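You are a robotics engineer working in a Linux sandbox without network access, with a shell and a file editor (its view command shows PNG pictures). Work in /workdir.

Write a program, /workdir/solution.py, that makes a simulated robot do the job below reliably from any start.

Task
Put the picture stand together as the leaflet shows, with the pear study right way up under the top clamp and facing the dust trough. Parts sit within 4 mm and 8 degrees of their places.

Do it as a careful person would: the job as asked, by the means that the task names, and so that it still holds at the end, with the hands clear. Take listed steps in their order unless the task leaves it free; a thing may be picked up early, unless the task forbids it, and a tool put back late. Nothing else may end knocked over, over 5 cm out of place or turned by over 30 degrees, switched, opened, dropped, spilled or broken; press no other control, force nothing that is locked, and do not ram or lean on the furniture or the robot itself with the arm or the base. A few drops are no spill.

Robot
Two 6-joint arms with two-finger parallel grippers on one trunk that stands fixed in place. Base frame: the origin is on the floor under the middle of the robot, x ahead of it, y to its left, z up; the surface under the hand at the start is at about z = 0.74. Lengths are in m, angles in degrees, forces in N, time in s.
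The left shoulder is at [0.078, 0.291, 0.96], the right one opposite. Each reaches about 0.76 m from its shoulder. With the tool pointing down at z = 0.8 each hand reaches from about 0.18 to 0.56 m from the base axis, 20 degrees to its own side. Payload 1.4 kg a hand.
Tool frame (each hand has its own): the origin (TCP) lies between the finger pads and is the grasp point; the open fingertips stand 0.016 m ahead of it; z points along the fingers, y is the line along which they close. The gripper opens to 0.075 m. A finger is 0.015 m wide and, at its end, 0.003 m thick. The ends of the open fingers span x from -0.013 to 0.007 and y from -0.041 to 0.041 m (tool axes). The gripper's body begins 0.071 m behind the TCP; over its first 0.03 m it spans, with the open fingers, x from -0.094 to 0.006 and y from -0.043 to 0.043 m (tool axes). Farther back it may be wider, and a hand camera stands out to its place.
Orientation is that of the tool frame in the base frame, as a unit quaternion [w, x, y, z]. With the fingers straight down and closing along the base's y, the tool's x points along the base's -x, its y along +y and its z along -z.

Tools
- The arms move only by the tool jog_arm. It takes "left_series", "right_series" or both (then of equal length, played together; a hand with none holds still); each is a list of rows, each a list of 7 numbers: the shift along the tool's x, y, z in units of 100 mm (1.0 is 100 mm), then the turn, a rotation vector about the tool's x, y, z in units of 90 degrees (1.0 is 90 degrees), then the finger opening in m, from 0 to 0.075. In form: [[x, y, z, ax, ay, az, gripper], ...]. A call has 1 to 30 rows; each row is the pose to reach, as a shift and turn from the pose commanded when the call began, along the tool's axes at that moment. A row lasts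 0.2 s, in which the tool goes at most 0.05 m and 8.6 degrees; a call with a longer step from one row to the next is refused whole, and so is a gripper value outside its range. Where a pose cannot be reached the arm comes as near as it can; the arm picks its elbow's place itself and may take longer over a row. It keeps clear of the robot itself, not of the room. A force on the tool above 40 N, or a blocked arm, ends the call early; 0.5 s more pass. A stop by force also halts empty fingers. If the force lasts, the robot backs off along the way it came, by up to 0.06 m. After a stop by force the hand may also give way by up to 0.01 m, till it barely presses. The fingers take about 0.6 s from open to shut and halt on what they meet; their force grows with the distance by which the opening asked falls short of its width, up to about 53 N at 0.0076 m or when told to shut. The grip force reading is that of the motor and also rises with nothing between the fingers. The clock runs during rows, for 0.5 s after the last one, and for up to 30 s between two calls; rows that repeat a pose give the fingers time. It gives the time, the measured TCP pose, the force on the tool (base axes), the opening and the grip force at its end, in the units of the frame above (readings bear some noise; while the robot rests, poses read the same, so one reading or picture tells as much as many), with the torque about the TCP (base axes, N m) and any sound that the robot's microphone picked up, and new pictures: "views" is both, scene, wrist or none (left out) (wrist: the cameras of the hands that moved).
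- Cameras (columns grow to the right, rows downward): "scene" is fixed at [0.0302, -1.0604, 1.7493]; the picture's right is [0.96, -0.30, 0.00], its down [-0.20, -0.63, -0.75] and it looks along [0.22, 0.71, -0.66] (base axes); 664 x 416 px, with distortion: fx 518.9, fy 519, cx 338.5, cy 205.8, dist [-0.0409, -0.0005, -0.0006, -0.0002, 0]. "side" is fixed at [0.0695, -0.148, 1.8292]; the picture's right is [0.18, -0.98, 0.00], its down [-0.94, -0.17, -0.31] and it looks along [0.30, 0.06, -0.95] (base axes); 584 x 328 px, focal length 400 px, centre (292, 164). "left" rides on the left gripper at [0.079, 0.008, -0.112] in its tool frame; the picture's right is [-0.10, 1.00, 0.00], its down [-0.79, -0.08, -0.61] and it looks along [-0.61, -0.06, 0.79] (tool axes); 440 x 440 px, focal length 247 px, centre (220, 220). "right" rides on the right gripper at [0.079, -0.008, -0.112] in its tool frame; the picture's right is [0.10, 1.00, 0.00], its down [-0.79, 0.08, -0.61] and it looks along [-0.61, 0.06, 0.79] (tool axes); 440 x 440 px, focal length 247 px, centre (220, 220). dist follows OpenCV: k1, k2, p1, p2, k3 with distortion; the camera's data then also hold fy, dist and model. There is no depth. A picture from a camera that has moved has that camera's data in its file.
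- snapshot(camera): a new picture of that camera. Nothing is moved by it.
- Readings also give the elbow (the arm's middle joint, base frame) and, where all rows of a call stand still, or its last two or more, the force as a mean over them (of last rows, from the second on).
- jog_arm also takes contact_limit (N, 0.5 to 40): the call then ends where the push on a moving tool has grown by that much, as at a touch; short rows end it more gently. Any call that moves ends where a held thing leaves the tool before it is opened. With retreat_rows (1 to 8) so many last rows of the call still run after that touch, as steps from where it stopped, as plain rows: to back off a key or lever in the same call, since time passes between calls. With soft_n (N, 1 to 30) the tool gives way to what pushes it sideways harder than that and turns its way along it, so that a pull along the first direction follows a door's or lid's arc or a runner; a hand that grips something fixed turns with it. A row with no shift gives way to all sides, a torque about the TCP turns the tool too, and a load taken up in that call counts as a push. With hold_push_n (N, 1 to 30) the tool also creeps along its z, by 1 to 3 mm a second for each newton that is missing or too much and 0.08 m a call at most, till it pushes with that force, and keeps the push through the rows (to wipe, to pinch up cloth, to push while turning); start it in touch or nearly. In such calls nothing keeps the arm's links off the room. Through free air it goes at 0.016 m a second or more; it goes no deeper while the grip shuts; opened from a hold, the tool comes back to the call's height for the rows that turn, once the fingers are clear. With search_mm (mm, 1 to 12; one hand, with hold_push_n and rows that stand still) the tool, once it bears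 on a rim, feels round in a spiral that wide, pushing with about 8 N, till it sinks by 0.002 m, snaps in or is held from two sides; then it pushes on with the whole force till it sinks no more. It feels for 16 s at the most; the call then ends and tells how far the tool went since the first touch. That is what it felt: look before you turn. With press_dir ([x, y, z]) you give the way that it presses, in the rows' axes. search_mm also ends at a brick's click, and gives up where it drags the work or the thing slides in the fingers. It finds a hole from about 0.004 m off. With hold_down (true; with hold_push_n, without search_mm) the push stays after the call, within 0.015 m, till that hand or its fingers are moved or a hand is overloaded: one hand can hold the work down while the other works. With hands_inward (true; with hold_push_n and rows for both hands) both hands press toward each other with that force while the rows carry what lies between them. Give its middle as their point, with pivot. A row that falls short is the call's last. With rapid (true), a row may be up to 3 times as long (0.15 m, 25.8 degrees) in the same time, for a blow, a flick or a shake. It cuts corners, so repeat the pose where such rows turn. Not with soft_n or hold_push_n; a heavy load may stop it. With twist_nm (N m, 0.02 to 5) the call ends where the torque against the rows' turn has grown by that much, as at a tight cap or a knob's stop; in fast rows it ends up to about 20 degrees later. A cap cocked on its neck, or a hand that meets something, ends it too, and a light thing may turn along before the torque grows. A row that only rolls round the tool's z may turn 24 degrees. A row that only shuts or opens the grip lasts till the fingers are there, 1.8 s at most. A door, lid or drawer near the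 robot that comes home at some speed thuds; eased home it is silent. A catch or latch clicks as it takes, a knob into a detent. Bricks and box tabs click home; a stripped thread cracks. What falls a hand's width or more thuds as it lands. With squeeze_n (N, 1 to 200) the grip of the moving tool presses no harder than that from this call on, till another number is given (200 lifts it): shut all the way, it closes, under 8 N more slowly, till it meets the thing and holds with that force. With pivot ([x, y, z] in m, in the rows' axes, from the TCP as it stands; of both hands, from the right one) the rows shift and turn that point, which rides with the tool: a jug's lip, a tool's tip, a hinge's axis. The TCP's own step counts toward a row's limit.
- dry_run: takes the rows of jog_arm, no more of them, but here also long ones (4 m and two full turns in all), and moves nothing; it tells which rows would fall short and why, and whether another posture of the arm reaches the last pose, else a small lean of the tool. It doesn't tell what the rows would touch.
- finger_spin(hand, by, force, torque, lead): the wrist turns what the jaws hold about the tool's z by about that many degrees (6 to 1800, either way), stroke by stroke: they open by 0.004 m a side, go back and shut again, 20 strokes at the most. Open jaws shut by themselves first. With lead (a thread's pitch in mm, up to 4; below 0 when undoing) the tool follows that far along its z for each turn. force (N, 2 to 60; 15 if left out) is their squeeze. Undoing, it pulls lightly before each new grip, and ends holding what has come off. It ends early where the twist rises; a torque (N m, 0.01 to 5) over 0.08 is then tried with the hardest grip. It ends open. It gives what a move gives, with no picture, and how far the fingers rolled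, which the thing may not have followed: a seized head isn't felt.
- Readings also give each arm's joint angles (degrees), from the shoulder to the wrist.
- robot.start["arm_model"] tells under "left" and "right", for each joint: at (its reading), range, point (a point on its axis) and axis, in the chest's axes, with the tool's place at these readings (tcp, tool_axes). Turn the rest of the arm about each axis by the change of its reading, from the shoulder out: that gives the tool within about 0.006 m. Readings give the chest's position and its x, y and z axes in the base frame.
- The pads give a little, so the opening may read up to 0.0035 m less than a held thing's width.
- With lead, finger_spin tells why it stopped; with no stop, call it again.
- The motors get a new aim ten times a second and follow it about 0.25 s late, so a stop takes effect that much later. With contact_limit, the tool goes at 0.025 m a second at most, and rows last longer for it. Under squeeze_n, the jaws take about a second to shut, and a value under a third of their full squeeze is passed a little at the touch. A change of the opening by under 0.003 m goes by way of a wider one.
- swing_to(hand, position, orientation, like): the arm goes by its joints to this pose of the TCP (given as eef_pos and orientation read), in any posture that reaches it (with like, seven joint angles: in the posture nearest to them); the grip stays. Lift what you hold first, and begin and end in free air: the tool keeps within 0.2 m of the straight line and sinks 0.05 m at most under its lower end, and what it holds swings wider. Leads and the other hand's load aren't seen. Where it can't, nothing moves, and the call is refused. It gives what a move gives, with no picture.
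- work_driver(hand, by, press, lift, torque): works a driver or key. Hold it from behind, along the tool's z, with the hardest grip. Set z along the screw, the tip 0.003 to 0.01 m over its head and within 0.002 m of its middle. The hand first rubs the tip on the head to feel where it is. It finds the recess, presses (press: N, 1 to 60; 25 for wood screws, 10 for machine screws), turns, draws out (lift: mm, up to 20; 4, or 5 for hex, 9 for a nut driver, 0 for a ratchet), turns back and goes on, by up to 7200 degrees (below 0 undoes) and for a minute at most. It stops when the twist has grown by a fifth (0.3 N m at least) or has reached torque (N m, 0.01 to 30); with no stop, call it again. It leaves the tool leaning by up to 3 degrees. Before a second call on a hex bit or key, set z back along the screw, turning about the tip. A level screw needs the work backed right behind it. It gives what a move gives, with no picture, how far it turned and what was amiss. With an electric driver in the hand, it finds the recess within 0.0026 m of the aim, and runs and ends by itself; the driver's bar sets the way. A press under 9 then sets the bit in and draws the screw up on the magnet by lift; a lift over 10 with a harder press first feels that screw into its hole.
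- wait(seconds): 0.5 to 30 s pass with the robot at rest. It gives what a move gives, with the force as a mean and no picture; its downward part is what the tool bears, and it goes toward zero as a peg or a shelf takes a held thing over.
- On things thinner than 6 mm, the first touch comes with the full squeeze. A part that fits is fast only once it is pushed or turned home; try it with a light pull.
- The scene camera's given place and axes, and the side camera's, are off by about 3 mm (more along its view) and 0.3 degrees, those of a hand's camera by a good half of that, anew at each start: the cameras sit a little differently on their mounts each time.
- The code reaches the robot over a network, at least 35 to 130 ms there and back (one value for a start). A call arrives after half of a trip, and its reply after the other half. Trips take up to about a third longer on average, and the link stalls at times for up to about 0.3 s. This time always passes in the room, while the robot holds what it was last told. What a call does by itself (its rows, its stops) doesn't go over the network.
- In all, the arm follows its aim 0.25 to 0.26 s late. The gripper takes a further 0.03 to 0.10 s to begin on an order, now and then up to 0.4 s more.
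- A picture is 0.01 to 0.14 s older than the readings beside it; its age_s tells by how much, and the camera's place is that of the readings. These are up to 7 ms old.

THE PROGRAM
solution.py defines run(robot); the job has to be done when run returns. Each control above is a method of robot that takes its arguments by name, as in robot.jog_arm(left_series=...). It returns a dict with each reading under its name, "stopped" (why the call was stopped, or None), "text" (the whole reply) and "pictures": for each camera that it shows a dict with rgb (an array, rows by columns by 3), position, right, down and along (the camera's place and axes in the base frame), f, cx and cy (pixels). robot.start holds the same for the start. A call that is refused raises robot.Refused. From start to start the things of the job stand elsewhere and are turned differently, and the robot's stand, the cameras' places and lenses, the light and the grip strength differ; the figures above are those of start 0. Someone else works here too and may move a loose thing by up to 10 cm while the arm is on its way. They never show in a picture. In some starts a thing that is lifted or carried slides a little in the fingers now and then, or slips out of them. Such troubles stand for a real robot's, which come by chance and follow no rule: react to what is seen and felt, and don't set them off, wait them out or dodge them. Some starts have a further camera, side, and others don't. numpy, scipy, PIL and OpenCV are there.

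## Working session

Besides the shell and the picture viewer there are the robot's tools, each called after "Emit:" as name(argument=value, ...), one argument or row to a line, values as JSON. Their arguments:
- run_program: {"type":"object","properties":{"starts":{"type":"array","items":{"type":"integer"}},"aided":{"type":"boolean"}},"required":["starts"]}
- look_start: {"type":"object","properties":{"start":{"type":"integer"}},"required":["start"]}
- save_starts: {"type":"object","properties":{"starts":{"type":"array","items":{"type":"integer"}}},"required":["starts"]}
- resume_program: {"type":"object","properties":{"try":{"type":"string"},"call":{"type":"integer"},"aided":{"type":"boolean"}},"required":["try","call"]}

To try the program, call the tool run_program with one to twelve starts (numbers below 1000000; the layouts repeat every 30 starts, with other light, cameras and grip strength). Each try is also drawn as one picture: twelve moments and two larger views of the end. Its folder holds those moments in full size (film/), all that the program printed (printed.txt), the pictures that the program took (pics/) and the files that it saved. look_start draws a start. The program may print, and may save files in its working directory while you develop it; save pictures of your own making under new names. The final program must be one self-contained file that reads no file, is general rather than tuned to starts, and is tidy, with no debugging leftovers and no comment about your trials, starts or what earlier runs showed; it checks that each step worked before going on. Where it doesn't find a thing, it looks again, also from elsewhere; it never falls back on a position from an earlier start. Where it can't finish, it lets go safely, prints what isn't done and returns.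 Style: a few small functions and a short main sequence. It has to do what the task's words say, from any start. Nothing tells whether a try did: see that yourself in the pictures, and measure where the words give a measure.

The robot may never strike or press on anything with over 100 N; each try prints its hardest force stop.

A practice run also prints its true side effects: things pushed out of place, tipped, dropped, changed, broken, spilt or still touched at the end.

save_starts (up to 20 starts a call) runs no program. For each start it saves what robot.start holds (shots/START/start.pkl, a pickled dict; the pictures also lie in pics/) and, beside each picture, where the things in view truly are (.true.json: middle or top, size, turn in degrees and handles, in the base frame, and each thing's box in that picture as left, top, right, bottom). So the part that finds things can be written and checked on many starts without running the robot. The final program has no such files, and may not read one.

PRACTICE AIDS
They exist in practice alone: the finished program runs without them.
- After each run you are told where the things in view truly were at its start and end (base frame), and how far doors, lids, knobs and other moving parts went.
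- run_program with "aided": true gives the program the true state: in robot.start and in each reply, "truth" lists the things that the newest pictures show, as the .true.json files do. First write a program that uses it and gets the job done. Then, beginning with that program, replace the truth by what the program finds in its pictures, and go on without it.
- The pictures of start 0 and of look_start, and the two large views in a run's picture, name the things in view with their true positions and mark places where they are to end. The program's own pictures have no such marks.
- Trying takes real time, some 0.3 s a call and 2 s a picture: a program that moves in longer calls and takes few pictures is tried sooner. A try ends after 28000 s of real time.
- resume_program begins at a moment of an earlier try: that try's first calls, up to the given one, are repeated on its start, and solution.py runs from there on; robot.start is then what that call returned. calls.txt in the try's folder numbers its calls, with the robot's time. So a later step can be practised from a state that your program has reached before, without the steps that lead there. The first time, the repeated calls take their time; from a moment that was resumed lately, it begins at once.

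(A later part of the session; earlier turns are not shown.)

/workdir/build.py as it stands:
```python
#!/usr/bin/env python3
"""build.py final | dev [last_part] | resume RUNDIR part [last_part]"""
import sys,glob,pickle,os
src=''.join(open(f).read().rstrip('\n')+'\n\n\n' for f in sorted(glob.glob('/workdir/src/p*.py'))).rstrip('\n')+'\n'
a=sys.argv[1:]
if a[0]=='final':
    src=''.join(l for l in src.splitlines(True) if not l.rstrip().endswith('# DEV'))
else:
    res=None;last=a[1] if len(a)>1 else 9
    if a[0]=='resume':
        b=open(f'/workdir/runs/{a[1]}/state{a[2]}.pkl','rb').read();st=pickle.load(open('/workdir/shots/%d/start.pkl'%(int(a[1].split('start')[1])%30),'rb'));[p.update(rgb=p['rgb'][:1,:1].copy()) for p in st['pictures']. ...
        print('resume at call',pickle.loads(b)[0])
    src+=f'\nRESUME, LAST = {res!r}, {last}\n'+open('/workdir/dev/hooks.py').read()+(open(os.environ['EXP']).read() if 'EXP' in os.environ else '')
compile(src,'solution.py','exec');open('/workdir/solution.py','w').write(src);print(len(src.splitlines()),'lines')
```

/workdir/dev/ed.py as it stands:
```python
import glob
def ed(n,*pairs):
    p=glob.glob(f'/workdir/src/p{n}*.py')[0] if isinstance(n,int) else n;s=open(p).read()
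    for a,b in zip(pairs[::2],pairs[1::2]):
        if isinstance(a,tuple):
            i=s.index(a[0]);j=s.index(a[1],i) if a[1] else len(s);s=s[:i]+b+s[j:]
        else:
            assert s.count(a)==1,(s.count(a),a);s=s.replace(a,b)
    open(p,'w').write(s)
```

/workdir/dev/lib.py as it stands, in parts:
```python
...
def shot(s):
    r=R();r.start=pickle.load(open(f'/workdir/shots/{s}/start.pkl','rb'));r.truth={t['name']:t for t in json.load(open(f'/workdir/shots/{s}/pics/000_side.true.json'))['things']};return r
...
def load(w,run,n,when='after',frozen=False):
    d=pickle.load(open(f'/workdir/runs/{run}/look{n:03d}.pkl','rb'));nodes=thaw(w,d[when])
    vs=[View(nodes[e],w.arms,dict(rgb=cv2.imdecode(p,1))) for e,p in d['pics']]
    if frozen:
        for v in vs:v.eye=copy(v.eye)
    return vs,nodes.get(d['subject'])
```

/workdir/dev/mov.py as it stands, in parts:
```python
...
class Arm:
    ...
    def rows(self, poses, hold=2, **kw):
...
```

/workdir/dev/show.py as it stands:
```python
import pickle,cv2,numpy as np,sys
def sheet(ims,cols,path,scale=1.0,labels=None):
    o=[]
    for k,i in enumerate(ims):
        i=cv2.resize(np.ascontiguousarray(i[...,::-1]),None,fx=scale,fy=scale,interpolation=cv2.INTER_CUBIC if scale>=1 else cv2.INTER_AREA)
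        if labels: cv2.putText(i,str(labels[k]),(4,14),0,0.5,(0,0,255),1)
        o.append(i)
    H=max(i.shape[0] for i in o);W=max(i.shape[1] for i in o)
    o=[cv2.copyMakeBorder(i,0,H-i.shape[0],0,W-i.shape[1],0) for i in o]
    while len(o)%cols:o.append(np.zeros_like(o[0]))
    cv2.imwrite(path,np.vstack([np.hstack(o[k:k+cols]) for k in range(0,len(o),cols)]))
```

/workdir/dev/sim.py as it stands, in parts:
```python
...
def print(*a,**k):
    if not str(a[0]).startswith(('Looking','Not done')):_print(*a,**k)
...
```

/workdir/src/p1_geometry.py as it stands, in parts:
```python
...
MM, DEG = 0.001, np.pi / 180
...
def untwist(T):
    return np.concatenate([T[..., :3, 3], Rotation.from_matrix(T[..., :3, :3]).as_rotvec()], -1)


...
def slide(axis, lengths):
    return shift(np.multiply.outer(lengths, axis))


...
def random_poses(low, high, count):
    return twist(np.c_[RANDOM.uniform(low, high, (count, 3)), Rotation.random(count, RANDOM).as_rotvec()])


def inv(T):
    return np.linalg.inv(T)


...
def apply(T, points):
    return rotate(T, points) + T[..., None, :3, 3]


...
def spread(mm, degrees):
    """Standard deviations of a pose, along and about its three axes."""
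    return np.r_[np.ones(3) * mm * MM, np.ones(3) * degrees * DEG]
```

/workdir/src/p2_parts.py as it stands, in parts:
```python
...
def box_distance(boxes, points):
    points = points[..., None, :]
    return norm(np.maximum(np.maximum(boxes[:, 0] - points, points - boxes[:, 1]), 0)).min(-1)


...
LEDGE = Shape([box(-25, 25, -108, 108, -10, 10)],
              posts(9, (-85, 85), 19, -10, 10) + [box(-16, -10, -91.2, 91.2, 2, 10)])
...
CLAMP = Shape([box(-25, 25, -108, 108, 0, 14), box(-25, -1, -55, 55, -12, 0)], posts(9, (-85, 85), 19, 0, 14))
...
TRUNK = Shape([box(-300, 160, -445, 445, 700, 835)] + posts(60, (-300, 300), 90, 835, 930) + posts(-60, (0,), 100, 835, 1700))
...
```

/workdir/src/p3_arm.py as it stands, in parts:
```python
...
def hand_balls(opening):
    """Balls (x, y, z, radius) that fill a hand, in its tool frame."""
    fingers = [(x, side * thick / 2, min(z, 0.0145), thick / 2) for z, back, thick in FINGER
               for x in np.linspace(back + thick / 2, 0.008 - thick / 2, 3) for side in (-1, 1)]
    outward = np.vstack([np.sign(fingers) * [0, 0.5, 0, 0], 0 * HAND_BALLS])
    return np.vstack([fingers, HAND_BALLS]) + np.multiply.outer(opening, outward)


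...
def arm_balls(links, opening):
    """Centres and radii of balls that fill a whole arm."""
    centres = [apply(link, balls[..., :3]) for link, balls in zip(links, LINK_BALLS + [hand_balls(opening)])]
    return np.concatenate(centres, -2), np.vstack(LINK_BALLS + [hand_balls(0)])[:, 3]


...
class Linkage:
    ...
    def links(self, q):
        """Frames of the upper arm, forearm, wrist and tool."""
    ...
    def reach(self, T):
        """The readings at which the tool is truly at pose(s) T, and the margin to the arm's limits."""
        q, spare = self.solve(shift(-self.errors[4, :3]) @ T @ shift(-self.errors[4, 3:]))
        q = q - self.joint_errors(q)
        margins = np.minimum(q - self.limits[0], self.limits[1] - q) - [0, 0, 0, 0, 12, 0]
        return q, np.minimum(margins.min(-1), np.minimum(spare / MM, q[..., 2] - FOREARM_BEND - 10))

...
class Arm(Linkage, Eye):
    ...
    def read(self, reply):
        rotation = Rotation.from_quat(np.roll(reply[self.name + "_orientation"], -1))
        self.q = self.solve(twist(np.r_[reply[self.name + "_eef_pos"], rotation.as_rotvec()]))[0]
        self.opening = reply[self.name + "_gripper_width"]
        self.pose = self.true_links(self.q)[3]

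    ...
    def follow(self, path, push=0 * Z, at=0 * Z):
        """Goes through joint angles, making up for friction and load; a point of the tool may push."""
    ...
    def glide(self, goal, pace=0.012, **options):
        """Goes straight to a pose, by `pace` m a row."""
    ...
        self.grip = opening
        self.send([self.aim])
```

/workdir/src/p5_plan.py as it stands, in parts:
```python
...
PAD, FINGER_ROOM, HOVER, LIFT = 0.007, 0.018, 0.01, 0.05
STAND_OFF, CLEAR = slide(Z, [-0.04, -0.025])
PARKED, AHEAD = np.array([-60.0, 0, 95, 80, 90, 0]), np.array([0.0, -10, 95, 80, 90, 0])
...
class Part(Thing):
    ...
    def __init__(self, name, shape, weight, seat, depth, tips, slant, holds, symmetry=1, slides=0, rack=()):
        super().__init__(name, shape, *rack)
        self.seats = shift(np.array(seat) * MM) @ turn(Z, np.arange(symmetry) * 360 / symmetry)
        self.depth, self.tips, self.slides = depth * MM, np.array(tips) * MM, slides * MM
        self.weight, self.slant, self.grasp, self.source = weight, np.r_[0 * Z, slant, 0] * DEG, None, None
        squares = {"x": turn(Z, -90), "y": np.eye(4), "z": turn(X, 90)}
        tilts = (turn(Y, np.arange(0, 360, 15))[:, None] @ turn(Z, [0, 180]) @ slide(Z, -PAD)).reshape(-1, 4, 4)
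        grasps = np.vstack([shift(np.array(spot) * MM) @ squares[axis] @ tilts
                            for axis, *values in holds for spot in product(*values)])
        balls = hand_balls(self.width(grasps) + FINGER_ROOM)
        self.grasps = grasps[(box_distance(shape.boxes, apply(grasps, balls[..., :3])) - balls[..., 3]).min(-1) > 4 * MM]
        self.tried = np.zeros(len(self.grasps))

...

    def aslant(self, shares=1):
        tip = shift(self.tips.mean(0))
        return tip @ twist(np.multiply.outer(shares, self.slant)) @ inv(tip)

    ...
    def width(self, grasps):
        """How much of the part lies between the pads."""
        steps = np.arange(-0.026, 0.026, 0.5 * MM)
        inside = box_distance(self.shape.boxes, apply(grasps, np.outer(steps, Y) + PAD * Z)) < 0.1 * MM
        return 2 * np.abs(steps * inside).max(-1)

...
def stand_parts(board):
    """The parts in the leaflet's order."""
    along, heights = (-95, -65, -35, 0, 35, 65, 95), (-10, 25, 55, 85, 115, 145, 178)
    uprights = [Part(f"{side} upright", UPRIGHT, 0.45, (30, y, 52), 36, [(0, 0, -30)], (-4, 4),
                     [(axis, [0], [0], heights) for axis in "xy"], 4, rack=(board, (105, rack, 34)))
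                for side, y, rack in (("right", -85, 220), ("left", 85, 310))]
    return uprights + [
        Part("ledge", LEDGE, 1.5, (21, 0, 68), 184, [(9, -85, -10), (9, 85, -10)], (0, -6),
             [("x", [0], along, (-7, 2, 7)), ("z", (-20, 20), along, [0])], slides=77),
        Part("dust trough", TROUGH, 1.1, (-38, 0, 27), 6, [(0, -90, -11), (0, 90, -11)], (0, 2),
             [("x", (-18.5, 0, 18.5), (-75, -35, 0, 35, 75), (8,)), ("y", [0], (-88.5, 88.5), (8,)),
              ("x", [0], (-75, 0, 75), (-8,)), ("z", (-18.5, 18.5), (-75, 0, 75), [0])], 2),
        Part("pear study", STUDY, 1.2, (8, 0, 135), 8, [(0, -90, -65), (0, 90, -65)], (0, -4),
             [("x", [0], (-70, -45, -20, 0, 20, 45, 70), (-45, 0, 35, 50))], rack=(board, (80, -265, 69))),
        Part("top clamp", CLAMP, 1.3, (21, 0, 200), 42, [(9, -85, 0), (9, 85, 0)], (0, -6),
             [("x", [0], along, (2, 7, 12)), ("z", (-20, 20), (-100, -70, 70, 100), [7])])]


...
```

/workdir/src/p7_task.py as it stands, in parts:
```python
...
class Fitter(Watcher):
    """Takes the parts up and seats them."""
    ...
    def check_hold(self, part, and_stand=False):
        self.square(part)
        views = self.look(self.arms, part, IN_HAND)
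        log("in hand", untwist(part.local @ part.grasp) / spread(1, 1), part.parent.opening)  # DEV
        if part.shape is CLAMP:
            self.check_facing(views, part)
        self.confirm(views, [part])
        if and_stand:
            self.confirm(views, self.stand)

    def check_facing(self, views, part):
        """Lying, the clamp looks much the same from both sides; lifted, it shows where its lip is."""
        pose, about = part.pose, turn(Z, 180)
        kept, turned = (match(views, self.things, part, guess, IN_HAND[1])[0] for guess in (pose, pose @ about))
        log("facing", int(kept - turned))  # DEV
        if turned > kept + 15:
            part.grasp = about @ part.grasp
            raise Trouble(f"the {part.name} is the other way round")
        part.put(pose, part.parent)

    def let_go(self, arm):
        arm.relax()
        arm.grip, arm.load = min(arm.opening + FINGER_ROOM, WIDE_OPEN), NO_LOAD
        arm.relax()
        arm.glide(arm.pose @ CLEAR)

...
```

View /workdir/pics/a.png

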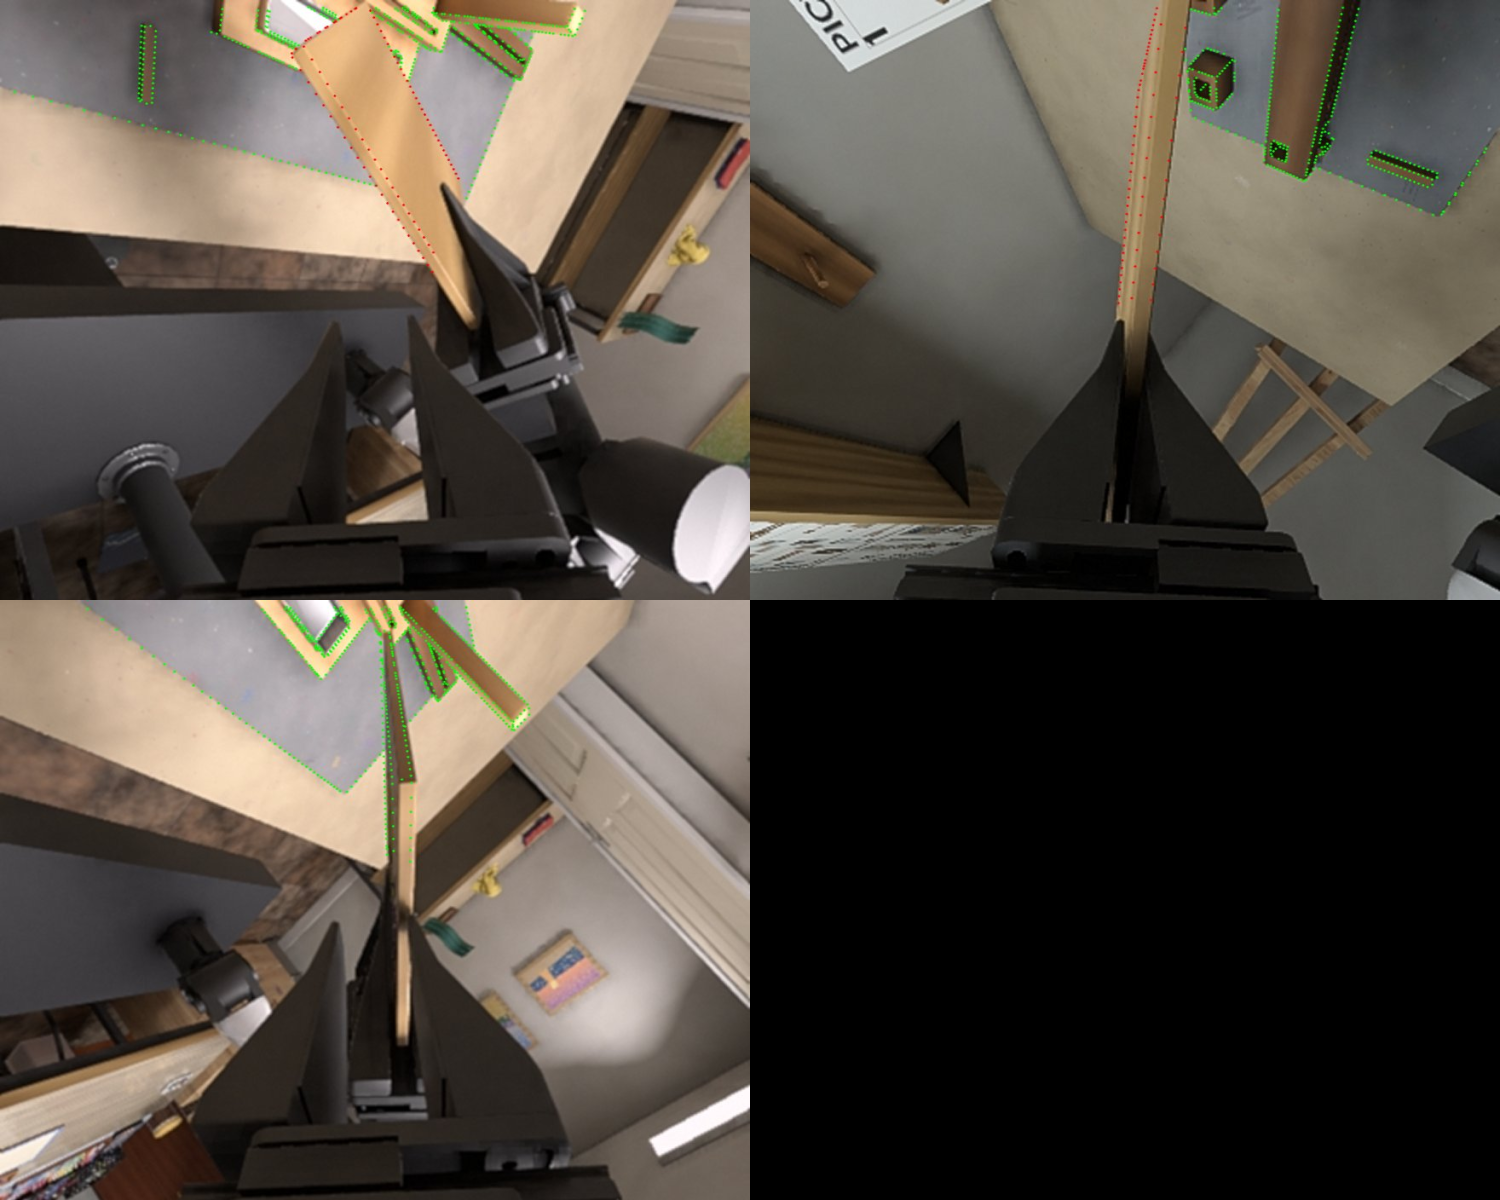

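```bash
cd /workdir && cd dev && python3 - <<'E'
from ed import ed
ed(5,('        balls = hand_balls(self.width(grasps) + FINGER_ROOM)\n        self.grasps','        self.tried'),'''        self.grasps = grasps[self.clears(grasps, self.width(grasps) + FINGER_ROOM) & self.clears(grasps @ STAND_OFF, 0)]
''','''    def aslant(self''','''    def clears(self, tools, opening):
        balls = hand_balls(opening)
        return (box_distance(self.shape.boxes, apply(tools, balls[..., :3])) - balls[..., 3]).min(-1) > 4 * MM

    def aslant(self''','(-70, -45, -20, 0, 20, 45, 70), (-45, 0, 35, 50))]','(-75, -45, -20, 0, 20, 45, 75), (-50, -25, 0, 25, 43, 51))]')
ed(7,'arm.glide(arm.pose @ CLEAR)','arm.glide(arm.pose @ STAND_OFF)','if part.shape is CLAMP:','if part.shape in (LEDGE, CLAMP):',
'Lying, the clamp looks much the same from both sides; lifted, it shows where its lip is.','Lying, a bar looks much the same either way round; lifted, it shows its lip or groove.')
E
cd ..; cat > dev/t30.py <<'E'
exec(open('/workdir/dev/lib.py').read())
w=Fitter(shot(8));A={a.name:a for a in w.arms};print([len(p.grasps) for p in w.parts])
names=np.array(['up']*3+['fore']*4+['wrist']*2+['fing']*36+['rail']*9+['body']*3+['stalk']*3+['cam'])
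def show(a,q,o):
    c,r=arm_balls(a.links(np.array(q)),o);d=box_distance(TRUNK.boxes,c)-r;return sorted((round(d[names==x].min()/MM),str(x)) for x in set(names))[:3],round(o/MM)
print(show(A['right'],[68.2,44.4,83.9,48.7,90.8,-24.2],.068),show(A['right'],[66.8,27.8,120.3,-15,77.6,-25.6],.068))
for run in sorted(glob.glob('runs/022_*')+glob.glob('runs/020_start4[23]')+glob.glob('runs/018_*')):
    if run.endswith('21'):continue
    M=pickle.load(open(run+'/moves.pkl','rb'))
    print(run[5:],min(show(A[name],aim,o) for n,name,aim,q,f,o in M))
E
./py dev/t30.py; P=245 dev/simall 1
```

```text
[372, 372, 764, 476, 316, 668]
([(14, 'fing'), (40, 'rail'), (69, 'body')], 68) ([(15, 'fing'), (34, 'rail'), (49, 'cam')], 68)
018_start0 ([(15, 'fing'), (24, 'rail'), (40, 'body')], 68)
018_start15 ([(23, 'cam'), (57, 'stalk'), (78, 'fore')], 68)
018_start27 ([(25, 'wrist'), (51, 'body'), (77, 'rail')], 69)
018_start5 ([(55, 'fing'), (67, 'rail'), (104, 'body')], 75)
018_start8 ([(52, 'fore'), (58, 'body'), (59, 'wrist')], 75)
020_start42 ([(13, 'cam'), (55, 'stalk'), (101, 'rail')], 2)
020_start43 ([(43, 'wrist'), (66, 'body'), (69, 'cam')], 68)
022_start31 ([(79, 'fore'), (99, 'fing'), (104, 'rail')], 75)
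022_start36 ([(56, 'cam'), (79, 'fing'), (80, 'rail')], 68)
022_start37 ([(64, 'cam'), (96, 'up'), (103, 'stalk')], 67)
022_start38 ([(6, 'fing'), (15, 'rail'), (38, 'body')], 68)
022_start39 ([(120, 'up'), (186, 'fing'), (199, 'cam')], 75)
022_start40 ([(47, 'cam'), (88, 'stalk'), (91, 'up')], 68)
022_start41 ([(52, 'cam'), (93, 'up'), (94, 'stalk')], 68)
022_start43 ([(57, 'up'), (91, 'fing'), (97, 'rail')], 68)
022_start50 ([(34, 'cam'), (69, 'stalk'), (91, 'wrist')], 68)
022_start53 ([(53, 'fing'), (54, 'rail'), (91, 'body')], 35)
0 18s | P13.8l H8.4 H5.1 C3.5 | P4.3r C3.0 | P3.4r C2.7
1 20s | P8.2r H5.1 C3.5 | P17.7r H9.7 H6.1 C4.2 lim1.6 | P16.7l lim1.7 H8.8 H4.5 C3.3
2 19s | P8.0r H5.2 C3.7 | P5.0r C3.5 | P3.8r C3.0
3 23s | P8.8r H5.8 C4.2 | P17.2r H8.4 H5.0 C3.1 | P8.5l H5.8 C4.2
4 16s | P7.8r H5.2 C3.5 | P5.0r C3.6 | P3.7r C3.0
5 16s | P7.8r H5.0 C3.5 | P4.0r C3.0 | P3.4l C2.0
6 14s | P7.9r C6.4 | P17.0r H8.4 H5.1 C3.1 | P6.0l C3.6
7 20s | P8.0r H5.3 C3.7 | P17.1r H8.5 H4.9 C3.1 | P7.7l H3.3 C2.6
8 31s | !!no hand can take the ledge lim-1.3 lim-1.4 lim0.1 lim0.2 !!no hand can take the ledge lim-1.3 lim0.4 lim0.1 lim0.6 !!no hand can take the ledge lim-1.3 lim-2.6 lim0.1 lim-2.5 !!no hand can take the ledge lim-1.3 lim-0.1 lim0.1 lim-0.1 !!no hand can take th
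9 17s | P12.2l H8.9 H5.5 C3.6 | P4.0r C3.0 | P3.6l C2.6
10 14s | P7.8r H5.1 C3.5 | P4.5r C3.4 | P3.8r C3.4
11 14s | P8.4r H5.1 C3.4 | P4.9r C3.5 | P8.5l H5.5 C3.2
12 14s | P9.7l C7.6 | P4.0r C3.0 | P2.6l C2.3
13 17s | P8.7r H5.9 C3.6 | P17.1r H9.0 H5.6 C3.7 | P5.9l C3.5
14 15s | P7.8r H5.0 C3.4 | P4.8r C3.4 | P4.3r C3.0
15 14s | P9.9r H7.8 C5.6 | P6.0r C4.3 lim1.5 | P5.0r lim1.5 C4.3
16 15s | P8.1r H5.1 C3.5 | P4.0r C2.8 | P2.4l C1.9
17 17s | P8.0r H5.1 C3.6 | P17.1r H8.4 H5.1 C3.0 | P6.1l C4.6
18 13s | P7.2r C6.2 | P4.2r C2.9 | P3.1r C2.3
19 11s | P8.0r C6.6 | P4.9r C3.5 | P3.3r C2.9
20 18s | P16.5l H8.8 H5.5 C3.5 | P17.1r H9.4 H5.8 C3.9 | P6.0l C3.6
21 24s | !!no hand can take the ledge lim-1.4 lim-1.2 lim0.1 lim0.2 !!no hand can take the ledge lim-1.4 lim0.1 !!no hand can take the ledge lim-1.4 lim0.1 !!no hand can take the ledge lim-1.4 lim0.1 !!no hand can take the ledge lim-1.4 lim0.1 !!no hand can take the 
22 15s | P8.0r C6.6 | P4.3r C3.0 | P3.6r C2.8
23 22s | P16.4l H9.1 H5.2 C3.5 | P17.3r H10.0 H7.2 C4.8 lim1.9 | P16.4l lim1.9 H8.9 H5.0 C3.4
24 15s | P8.5r H5.6 C3.5 | P4.9r C3.6 | P3.5r C3.2
25 14s | P8.6r H5.0 lee-14 C3.4 lee-14 | P17.0r H8.6 H4.9 C3.1 | P3.4r C2.6
26 14s | P8.5r H5.4 lee-2 C3.6 | P3.9r C3.0 | P2.7l C2.2
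27 14s | P8.0r H5.2 C3.6 | P4.2r C3.1 | P4.0r C2.2
28 11s | P5.9l C4.3 | P4.1r C2.8 | P5.0l C3.3
29 15s | P7.8r H5.1 C3.5 | P4.4r C3.0 | P3.5r C2.7
```

```bash
cd /workdir; cat > dev/x4.py <<'E'
def _run(robot):
    f=Fitter(robot);out=[]
    for a in f.arms: a.follow(np.linspace(a.q,PARKED,20))
    for a in f.arms:
      a.follow(np.linspace(a.q,[30,-10,100,70,90,0],25))
      for g in (.068,.02):
        a.set_grip(g)
        T=random_poses([.3,-.3,.76],[.3,.3,.80],6000);T=T[T[:,2,2]<-.45]
        S=slide(X,-np.arange(-40,60)*2.5*MM)[None]@T[:,None];B=hand_balls(.068)
        k=((box_distance(TRUNK.boxes[:1],apply(S,B[:-4,:3]))-B[:-4,3]).min(-1)<.03).argmax(1);n=0
        for s,i in zip(S,k):
            q,m=a.reach(s[i:i+22])
            if len(q)<22 or m.min()<2:continue
            c,r=arm_balls(a.links(q[-6]),g);d=box_distance(TRUNK.boxes,c)-r
            if d[:9].min()<.03 or d[-1]<.01:continue
            P=np.vstack([np.linspace(a.q,q[0],9)[1:],q]);rows=np.c_[untwist(inv(a.aim)@a.links(P)[3])/spread(100,90),np.full(30,a.grip)]
            out.append((a.name,P,g,robot.robot.dry_run(**{a.name+'_series':rows.tolist()})['text']));n+=1
            if n==(70 if g>.05 else 25):break
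      a.follow(np.linspace(a.q,PARKED,25))
    pickle.dump(out,open('probe.pkl','wb'))
E
EXP=dev/x4.py ./build.py dev
```

```text
1591 lines
```

Emit:
run_program(
  starts=[8],
  aided=true,
)

```text
start 8: the program ran to its end; ended at 56 s after 210 calls; force stops 0; side effects: none; picture: runs/023_start8/film.png
truly, at the start (base frame, m): square upright middle [0.518, 0.21, 0.864], turned -90.0 degrees; square upright middle [0.518, 0.12, 0.864], turned -90.0 degrees; grooved ledge middle [0.239, 0.153, 0.756], turned -87.0 degrees; small pear study middle [0.493, -0.365, 0.819], turned -90.0 degrees; top clamp middle [0.413, 0.16, 0.768], turned -90.0 degrees; dust trough middle [0.31, -0.415, 0.761], turned -113.0 degrees; picture stand work board middle [0.413, -0.1, 0.76], turned -90.0 degrees; stand foot middle [0.433, -0.1, 0.779], turned -90.0 degrees
truly, at the end (base frame, m): square upright middle [0.518, 0.21, 0.864], turned -90.0 degrees; square upright middle [0.518, 0.12, 0.864], turned -90.0 degrees; grooved ledge middle [0.239, 0.153, 0.756], turned -87.0 degrees; small pear study middle [0.493, -0.365, 0.819], turned -90.0 degrees; top clamp middle [0.413, 0.16, 0.768], turned -90.0 degrees; dust trough middle [0.31, -0.415, 0.761], turned -113.0 degrees
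```

```bash
cd /workdir; ls; wc -l src/*
```

```text
build.py
dev
pics
py
runs
shots
solution.py
src
start0
   94 src/p1_geometry.py
  123 src/p2_parts.py
  274 src/p3_arm.py
  242 src/p4_vision.py
  284 src/p5_plan.py
  145 src/p6_watch.py
  268 src/p7_task.py
 1430 total
```

```bash
cd /workdir; cat src/p0* src/p1* src/p2*
```

```text
"""Puts the picture stand together: uprights, ledge, dust trough, pear study, top clamp.

Box models of the parts are fitted to the edges in the hand cameras' pictures, which gives both
the parts' poses and the hands' true poses. A planner picks hand and grasp for each part and
passes it to the other hand where needed. The free hand watches each fitting from the side.
Poses are 4 x 4 matrices, lengths in m, joint angles in degrees.
"""
from contextlib import suppress
from copy import copy
from itertools import product
from operator import itemgetter

import cv2
import numpy as np
from scipy.linalg import block_diag
from scipy.optimize import linprog
from scipy.spatial.distance import cdist
from scipy.spatial.transform import Rotation

MM, DEG = 0.001, np.pi / 180
X, Y, Z = np.eye(3)
RANDOM = np.random.default_rng(0)
first = itemgetter(0)


class Trouble(Exception):
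    """A step did not go as planned."""


# ---------------------------------------------------------------- poses

def twist(v):
    """The pose(s) given by a shift and a rotation vector."""
    v = np.asarray(v, float)
    T = np.tile(np.eye(4), v.shape[:-1] + (1, 1))
    T[..., :3, 3] = v[..., :3]
    if v[..., 3:].any():
        R = Rotation.from_rotvec(v[..., 3:].reshape(-1, 3)).as_matrix()
        T[..., :3, :3] = R.reshape(v.shape[:-1] + (3, 3))
    return T


def untwist(T):
    return np.concatenate([T[..., :3, 3], Rotation.from_matrix(T[..., :3, :3]).as_rotvec()], -1)


def shift(p):
    return twist(np.concatenate([p, np.zeros_like(p)], -1))


def slide(axis, lengths):
    return shift(np.multiply.outer(lengths, axis))


def turn(axis, degrees):
    v = np.multiply.outer(degrees, axis) * DEG
    return twist(np.concatenate([np.zeros_like(v), v], -1))


def random_poses(low, high, count):
    return twist(np.c_[RANDOM.uniform(low, high, (count, 3)), Rotation.random(count, RANDOM).as_rotvec()])


def inv(T):
    return np.linalg.inv(T)


def rotate(T, vectors):
    return vectors @ np.swapaxes(T[..., :3, :3], -1, -2)


def apply(T, points):
    return rotate(T, points) + T[..., None, :3, 3]


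def norm(v):
    return np.sqrt(np.einsum("...i,...i", v, v))


def unit(v):
    return v / (norm(v)[..., None] + 1e-12)


def apart(A, B):
    """Distance and angle (degrees) between poses."""
    v = untwist(inv(A) @ B)
    return norm(v[..., :3]), norm(v[..., 3:]) / DEG


def spread(mm, degrees):
    """Standard deviations of a pose, along and about its three axes."""
    return np.r_[np.ones(3) * mm * MM, np.ones(3) * degrees * DEG]


# ---------------------------------------------------------------- shapes of the things

def box(x0, x1, y0, y1, z0, z1):
    return np.array([[x0, y0, z0], [x1, y1, z1]]) * MM


def posts(x, ys, side, z0, z1):
    return [box(x - side / 2, x + side / 2, y - side / 2, y + side / 2, z0, z1) for y in ys]


def carve(solid, hole):
    """The boxes that are left of one box when another is cut out of it."""
    if (np.minimum(solid[1], hole[1]) <= np.maximum(solid[0], hole[0])).any():
        return [solid]
    solid, pieces = solid.copy(), []
    for axis, end in product((1, 0, 2), (0, 1)):
        if solid[0, axis] < hole[end, axis] < solid[1, axis]:
            pieces.append(solid.copy())
            pieces[-1][1 - end, axis] = solid[end, axis] = hole[end, axis]
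    return pieces


def box_distance(boxes, points):
    points = points[..., None, :]
    return norm(np.maximum(np.maximum(boxes[:, 0] - points, points - boxes[:, 1]), 0)).min(-1)


def box_crossed(boxes, eyes, points):
    eyes, slope = eyes[..., None, :], 1 / (points - eyes + 1e-12)[..., None, :]
    a, b = (boxes[:, 0] - eyes) * slope, (boxes[:, 1] - eyes) * slope
    near, far = np.minimum(a, b).max(-1), np.maximum(a, b).min(-1)
    return ((near < far) & (near < 1) & (far > 0)).any(-1)


class Shape:
    """A solid made of boxes, with points strewn along its edges and the ways up in which it may lie."""

    def __init__(self, solids, holes=(), rests=turn(Y, [0, 180, 90, 270])):
        for hole in holes:
            solids = [piece for solid in solids for piece in carve(solid, hole)]
        self.boxes, self.rests = np.array(solids), rests
        self.bounds = np.array([self.boxes[:, 0].min(0), self.boxes[:, 1].max(0)])
        self.corners = np.array(list(product(*self.bounds.T)))
        points, axis, steps = self.box_edges()
        axes = np.eye(3)
        quarters = np.array([a * axes[axis - 1] + b * axes[axis - 2] for a in (-1, 1) for b in (-1, 1)])
        filled = box_distance(self.boxes, points + 0.1 * MM * quarters) == 0
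        edge = filled.sum(0) % 2 == 1
        self.points, self.along = points[edge], (axes[axis] * steps)[edge]
        self.outward = -(quarters * filled[..., None]).sum(0)[edge]

    def box_edges(self):
        rows = []
        for bounds, axis in product(self.boxes, range(3)):
            low, high = bounds[:, axis]
            step = 12 * MM if high - low > 0.28 else 4 * MM
            values = list(bounds.T)
            values[axis] = np.arange(np.ceil((low + MM) / step), (high - MM) / step) * step
            rows += product(*values, [axis], [step])
        rows = np.unique(np.round(rows, 6), axis=0)
        return rows[:, :3], rows[:, 3].astype(int), rows[:, 4:]


# Sizes in mm. In each shape x runs from the stand's front to its back and z is up.
BOARD = Shape([box(-150, 150, -380, 380, -10, 0), box(60, 100, -365, -165, 0, 22)]
              + posts(105, (220, 310), 35.6, 0, 30)
              + [box(x - 30, x + 30, y - 4.5, y + 4.5, 0, z) for x, z in ((-100, 8), (0, 18)) for y in (180, 340)],
              posts(105, (220, 310), 20.4, 4, 30) + [box(76.5, 83.5, -357, -173, 4, 22)])
FOOT = Shape([box(-75, 75, -125, 125, 0, 22)] + posts(30, (-85, 85), 35, 22, 58),
             posts(30, (-85, 85), 18.8, 22, 58) + [box(-59.3, -16.7, -91.2, 91.2, 16, 22)], turn(Y, [0]))
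UPRIGHT = Shape(posts(0, (0,), 18, -30, 190), rests=turn(X, [90, 0]))
LEDGE = Shape([box(-25, 25, -108, 108, -10, 10)],
              posts(9, (-85, 85), 19, -10, 10) + [box(-16, -10, -91.2, 91.2, 2, 10)])
TROUGH = Shape([box(-20, 20, -90, 90, -11, 11)], [box(-18, 18, -88, 88, -9, 11)])
STUDY = Shape([box(-2.5, 2.5, -90, 90, -65, 65)], rests=[])
CLAMP = Shape([box(-25, 25, -108, 108, 0, 14), box(-25, -1, -55, 55, -12, 0)], posts(9, (-85, 85), 19, 0, 14))
TABLE = Shape([box(195, 1000, -1000, 1000, 700, 740)])
TRUNK = Shape([box(-300, 160, -445, 445, 700, 835)] + posts(60, (-300, 300), 90, 835, 930) + posts(-60, (0,), 100, 835, 1700))
LEAFLET = Shape([box(0, 100, -310, 270, 0, 320)])
TABLE_TOP, BOARD_TOP = 0.74, 0.75


class Thing:
    """A shape with a pose, which rides on its parent: another thing, a hand or nothing."""

    def __init__(self, name, shape, parent=None, at=None):
        self.name, self.shape, self.parent = name, shape, parent
        self.local = None if at is None else shift(np.array(at) * MM)

    @property
    def pose(self):
        return self.parent.pose @ self.local if self.parent else self.local

    @property
    def pivot(self):
        """The frame about which the thing is apt to shift: the fingers if it is held."""
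        return self.parent.pose if self.held else self.pose

    @property
    def held(self):
        return isinstance(self.parent, Arm)

    def put(self, pose, parent=None):
        self.parent, self.local = parent, inv(parent.pose) @ pose if parent else pose

    def nudge(self, v):
        self.put(self.pivot @ twist(v) @ inv(self.pivot) @ self.pose, self.parent)

    def chain(self):
        return [self] + (self.parent.chain() if self.parent else [])

    def distance(self, points):
        points = apply(inv(self.pose), points)
        distance = box_distance(self.shape.bounds[None], points)
        near = distance < 0.07
        distance[near] = box_distance(self.shape.boxes, points[near])
        return distance

    def hides(self, eyes, points):
        eyes, points = np.broadcast_arrays(apply(inv(self.pose), eyes), apply(inv(self.pose), points))
        hidden = box_crossed(self.shape.bounds[None], eyes, points)
        hidden[hidden] = box_crossed(self.shape.boxes, eyes[hidden], points[hidden])
        return hiddencat: 'src/p0*': No such file or directory
```

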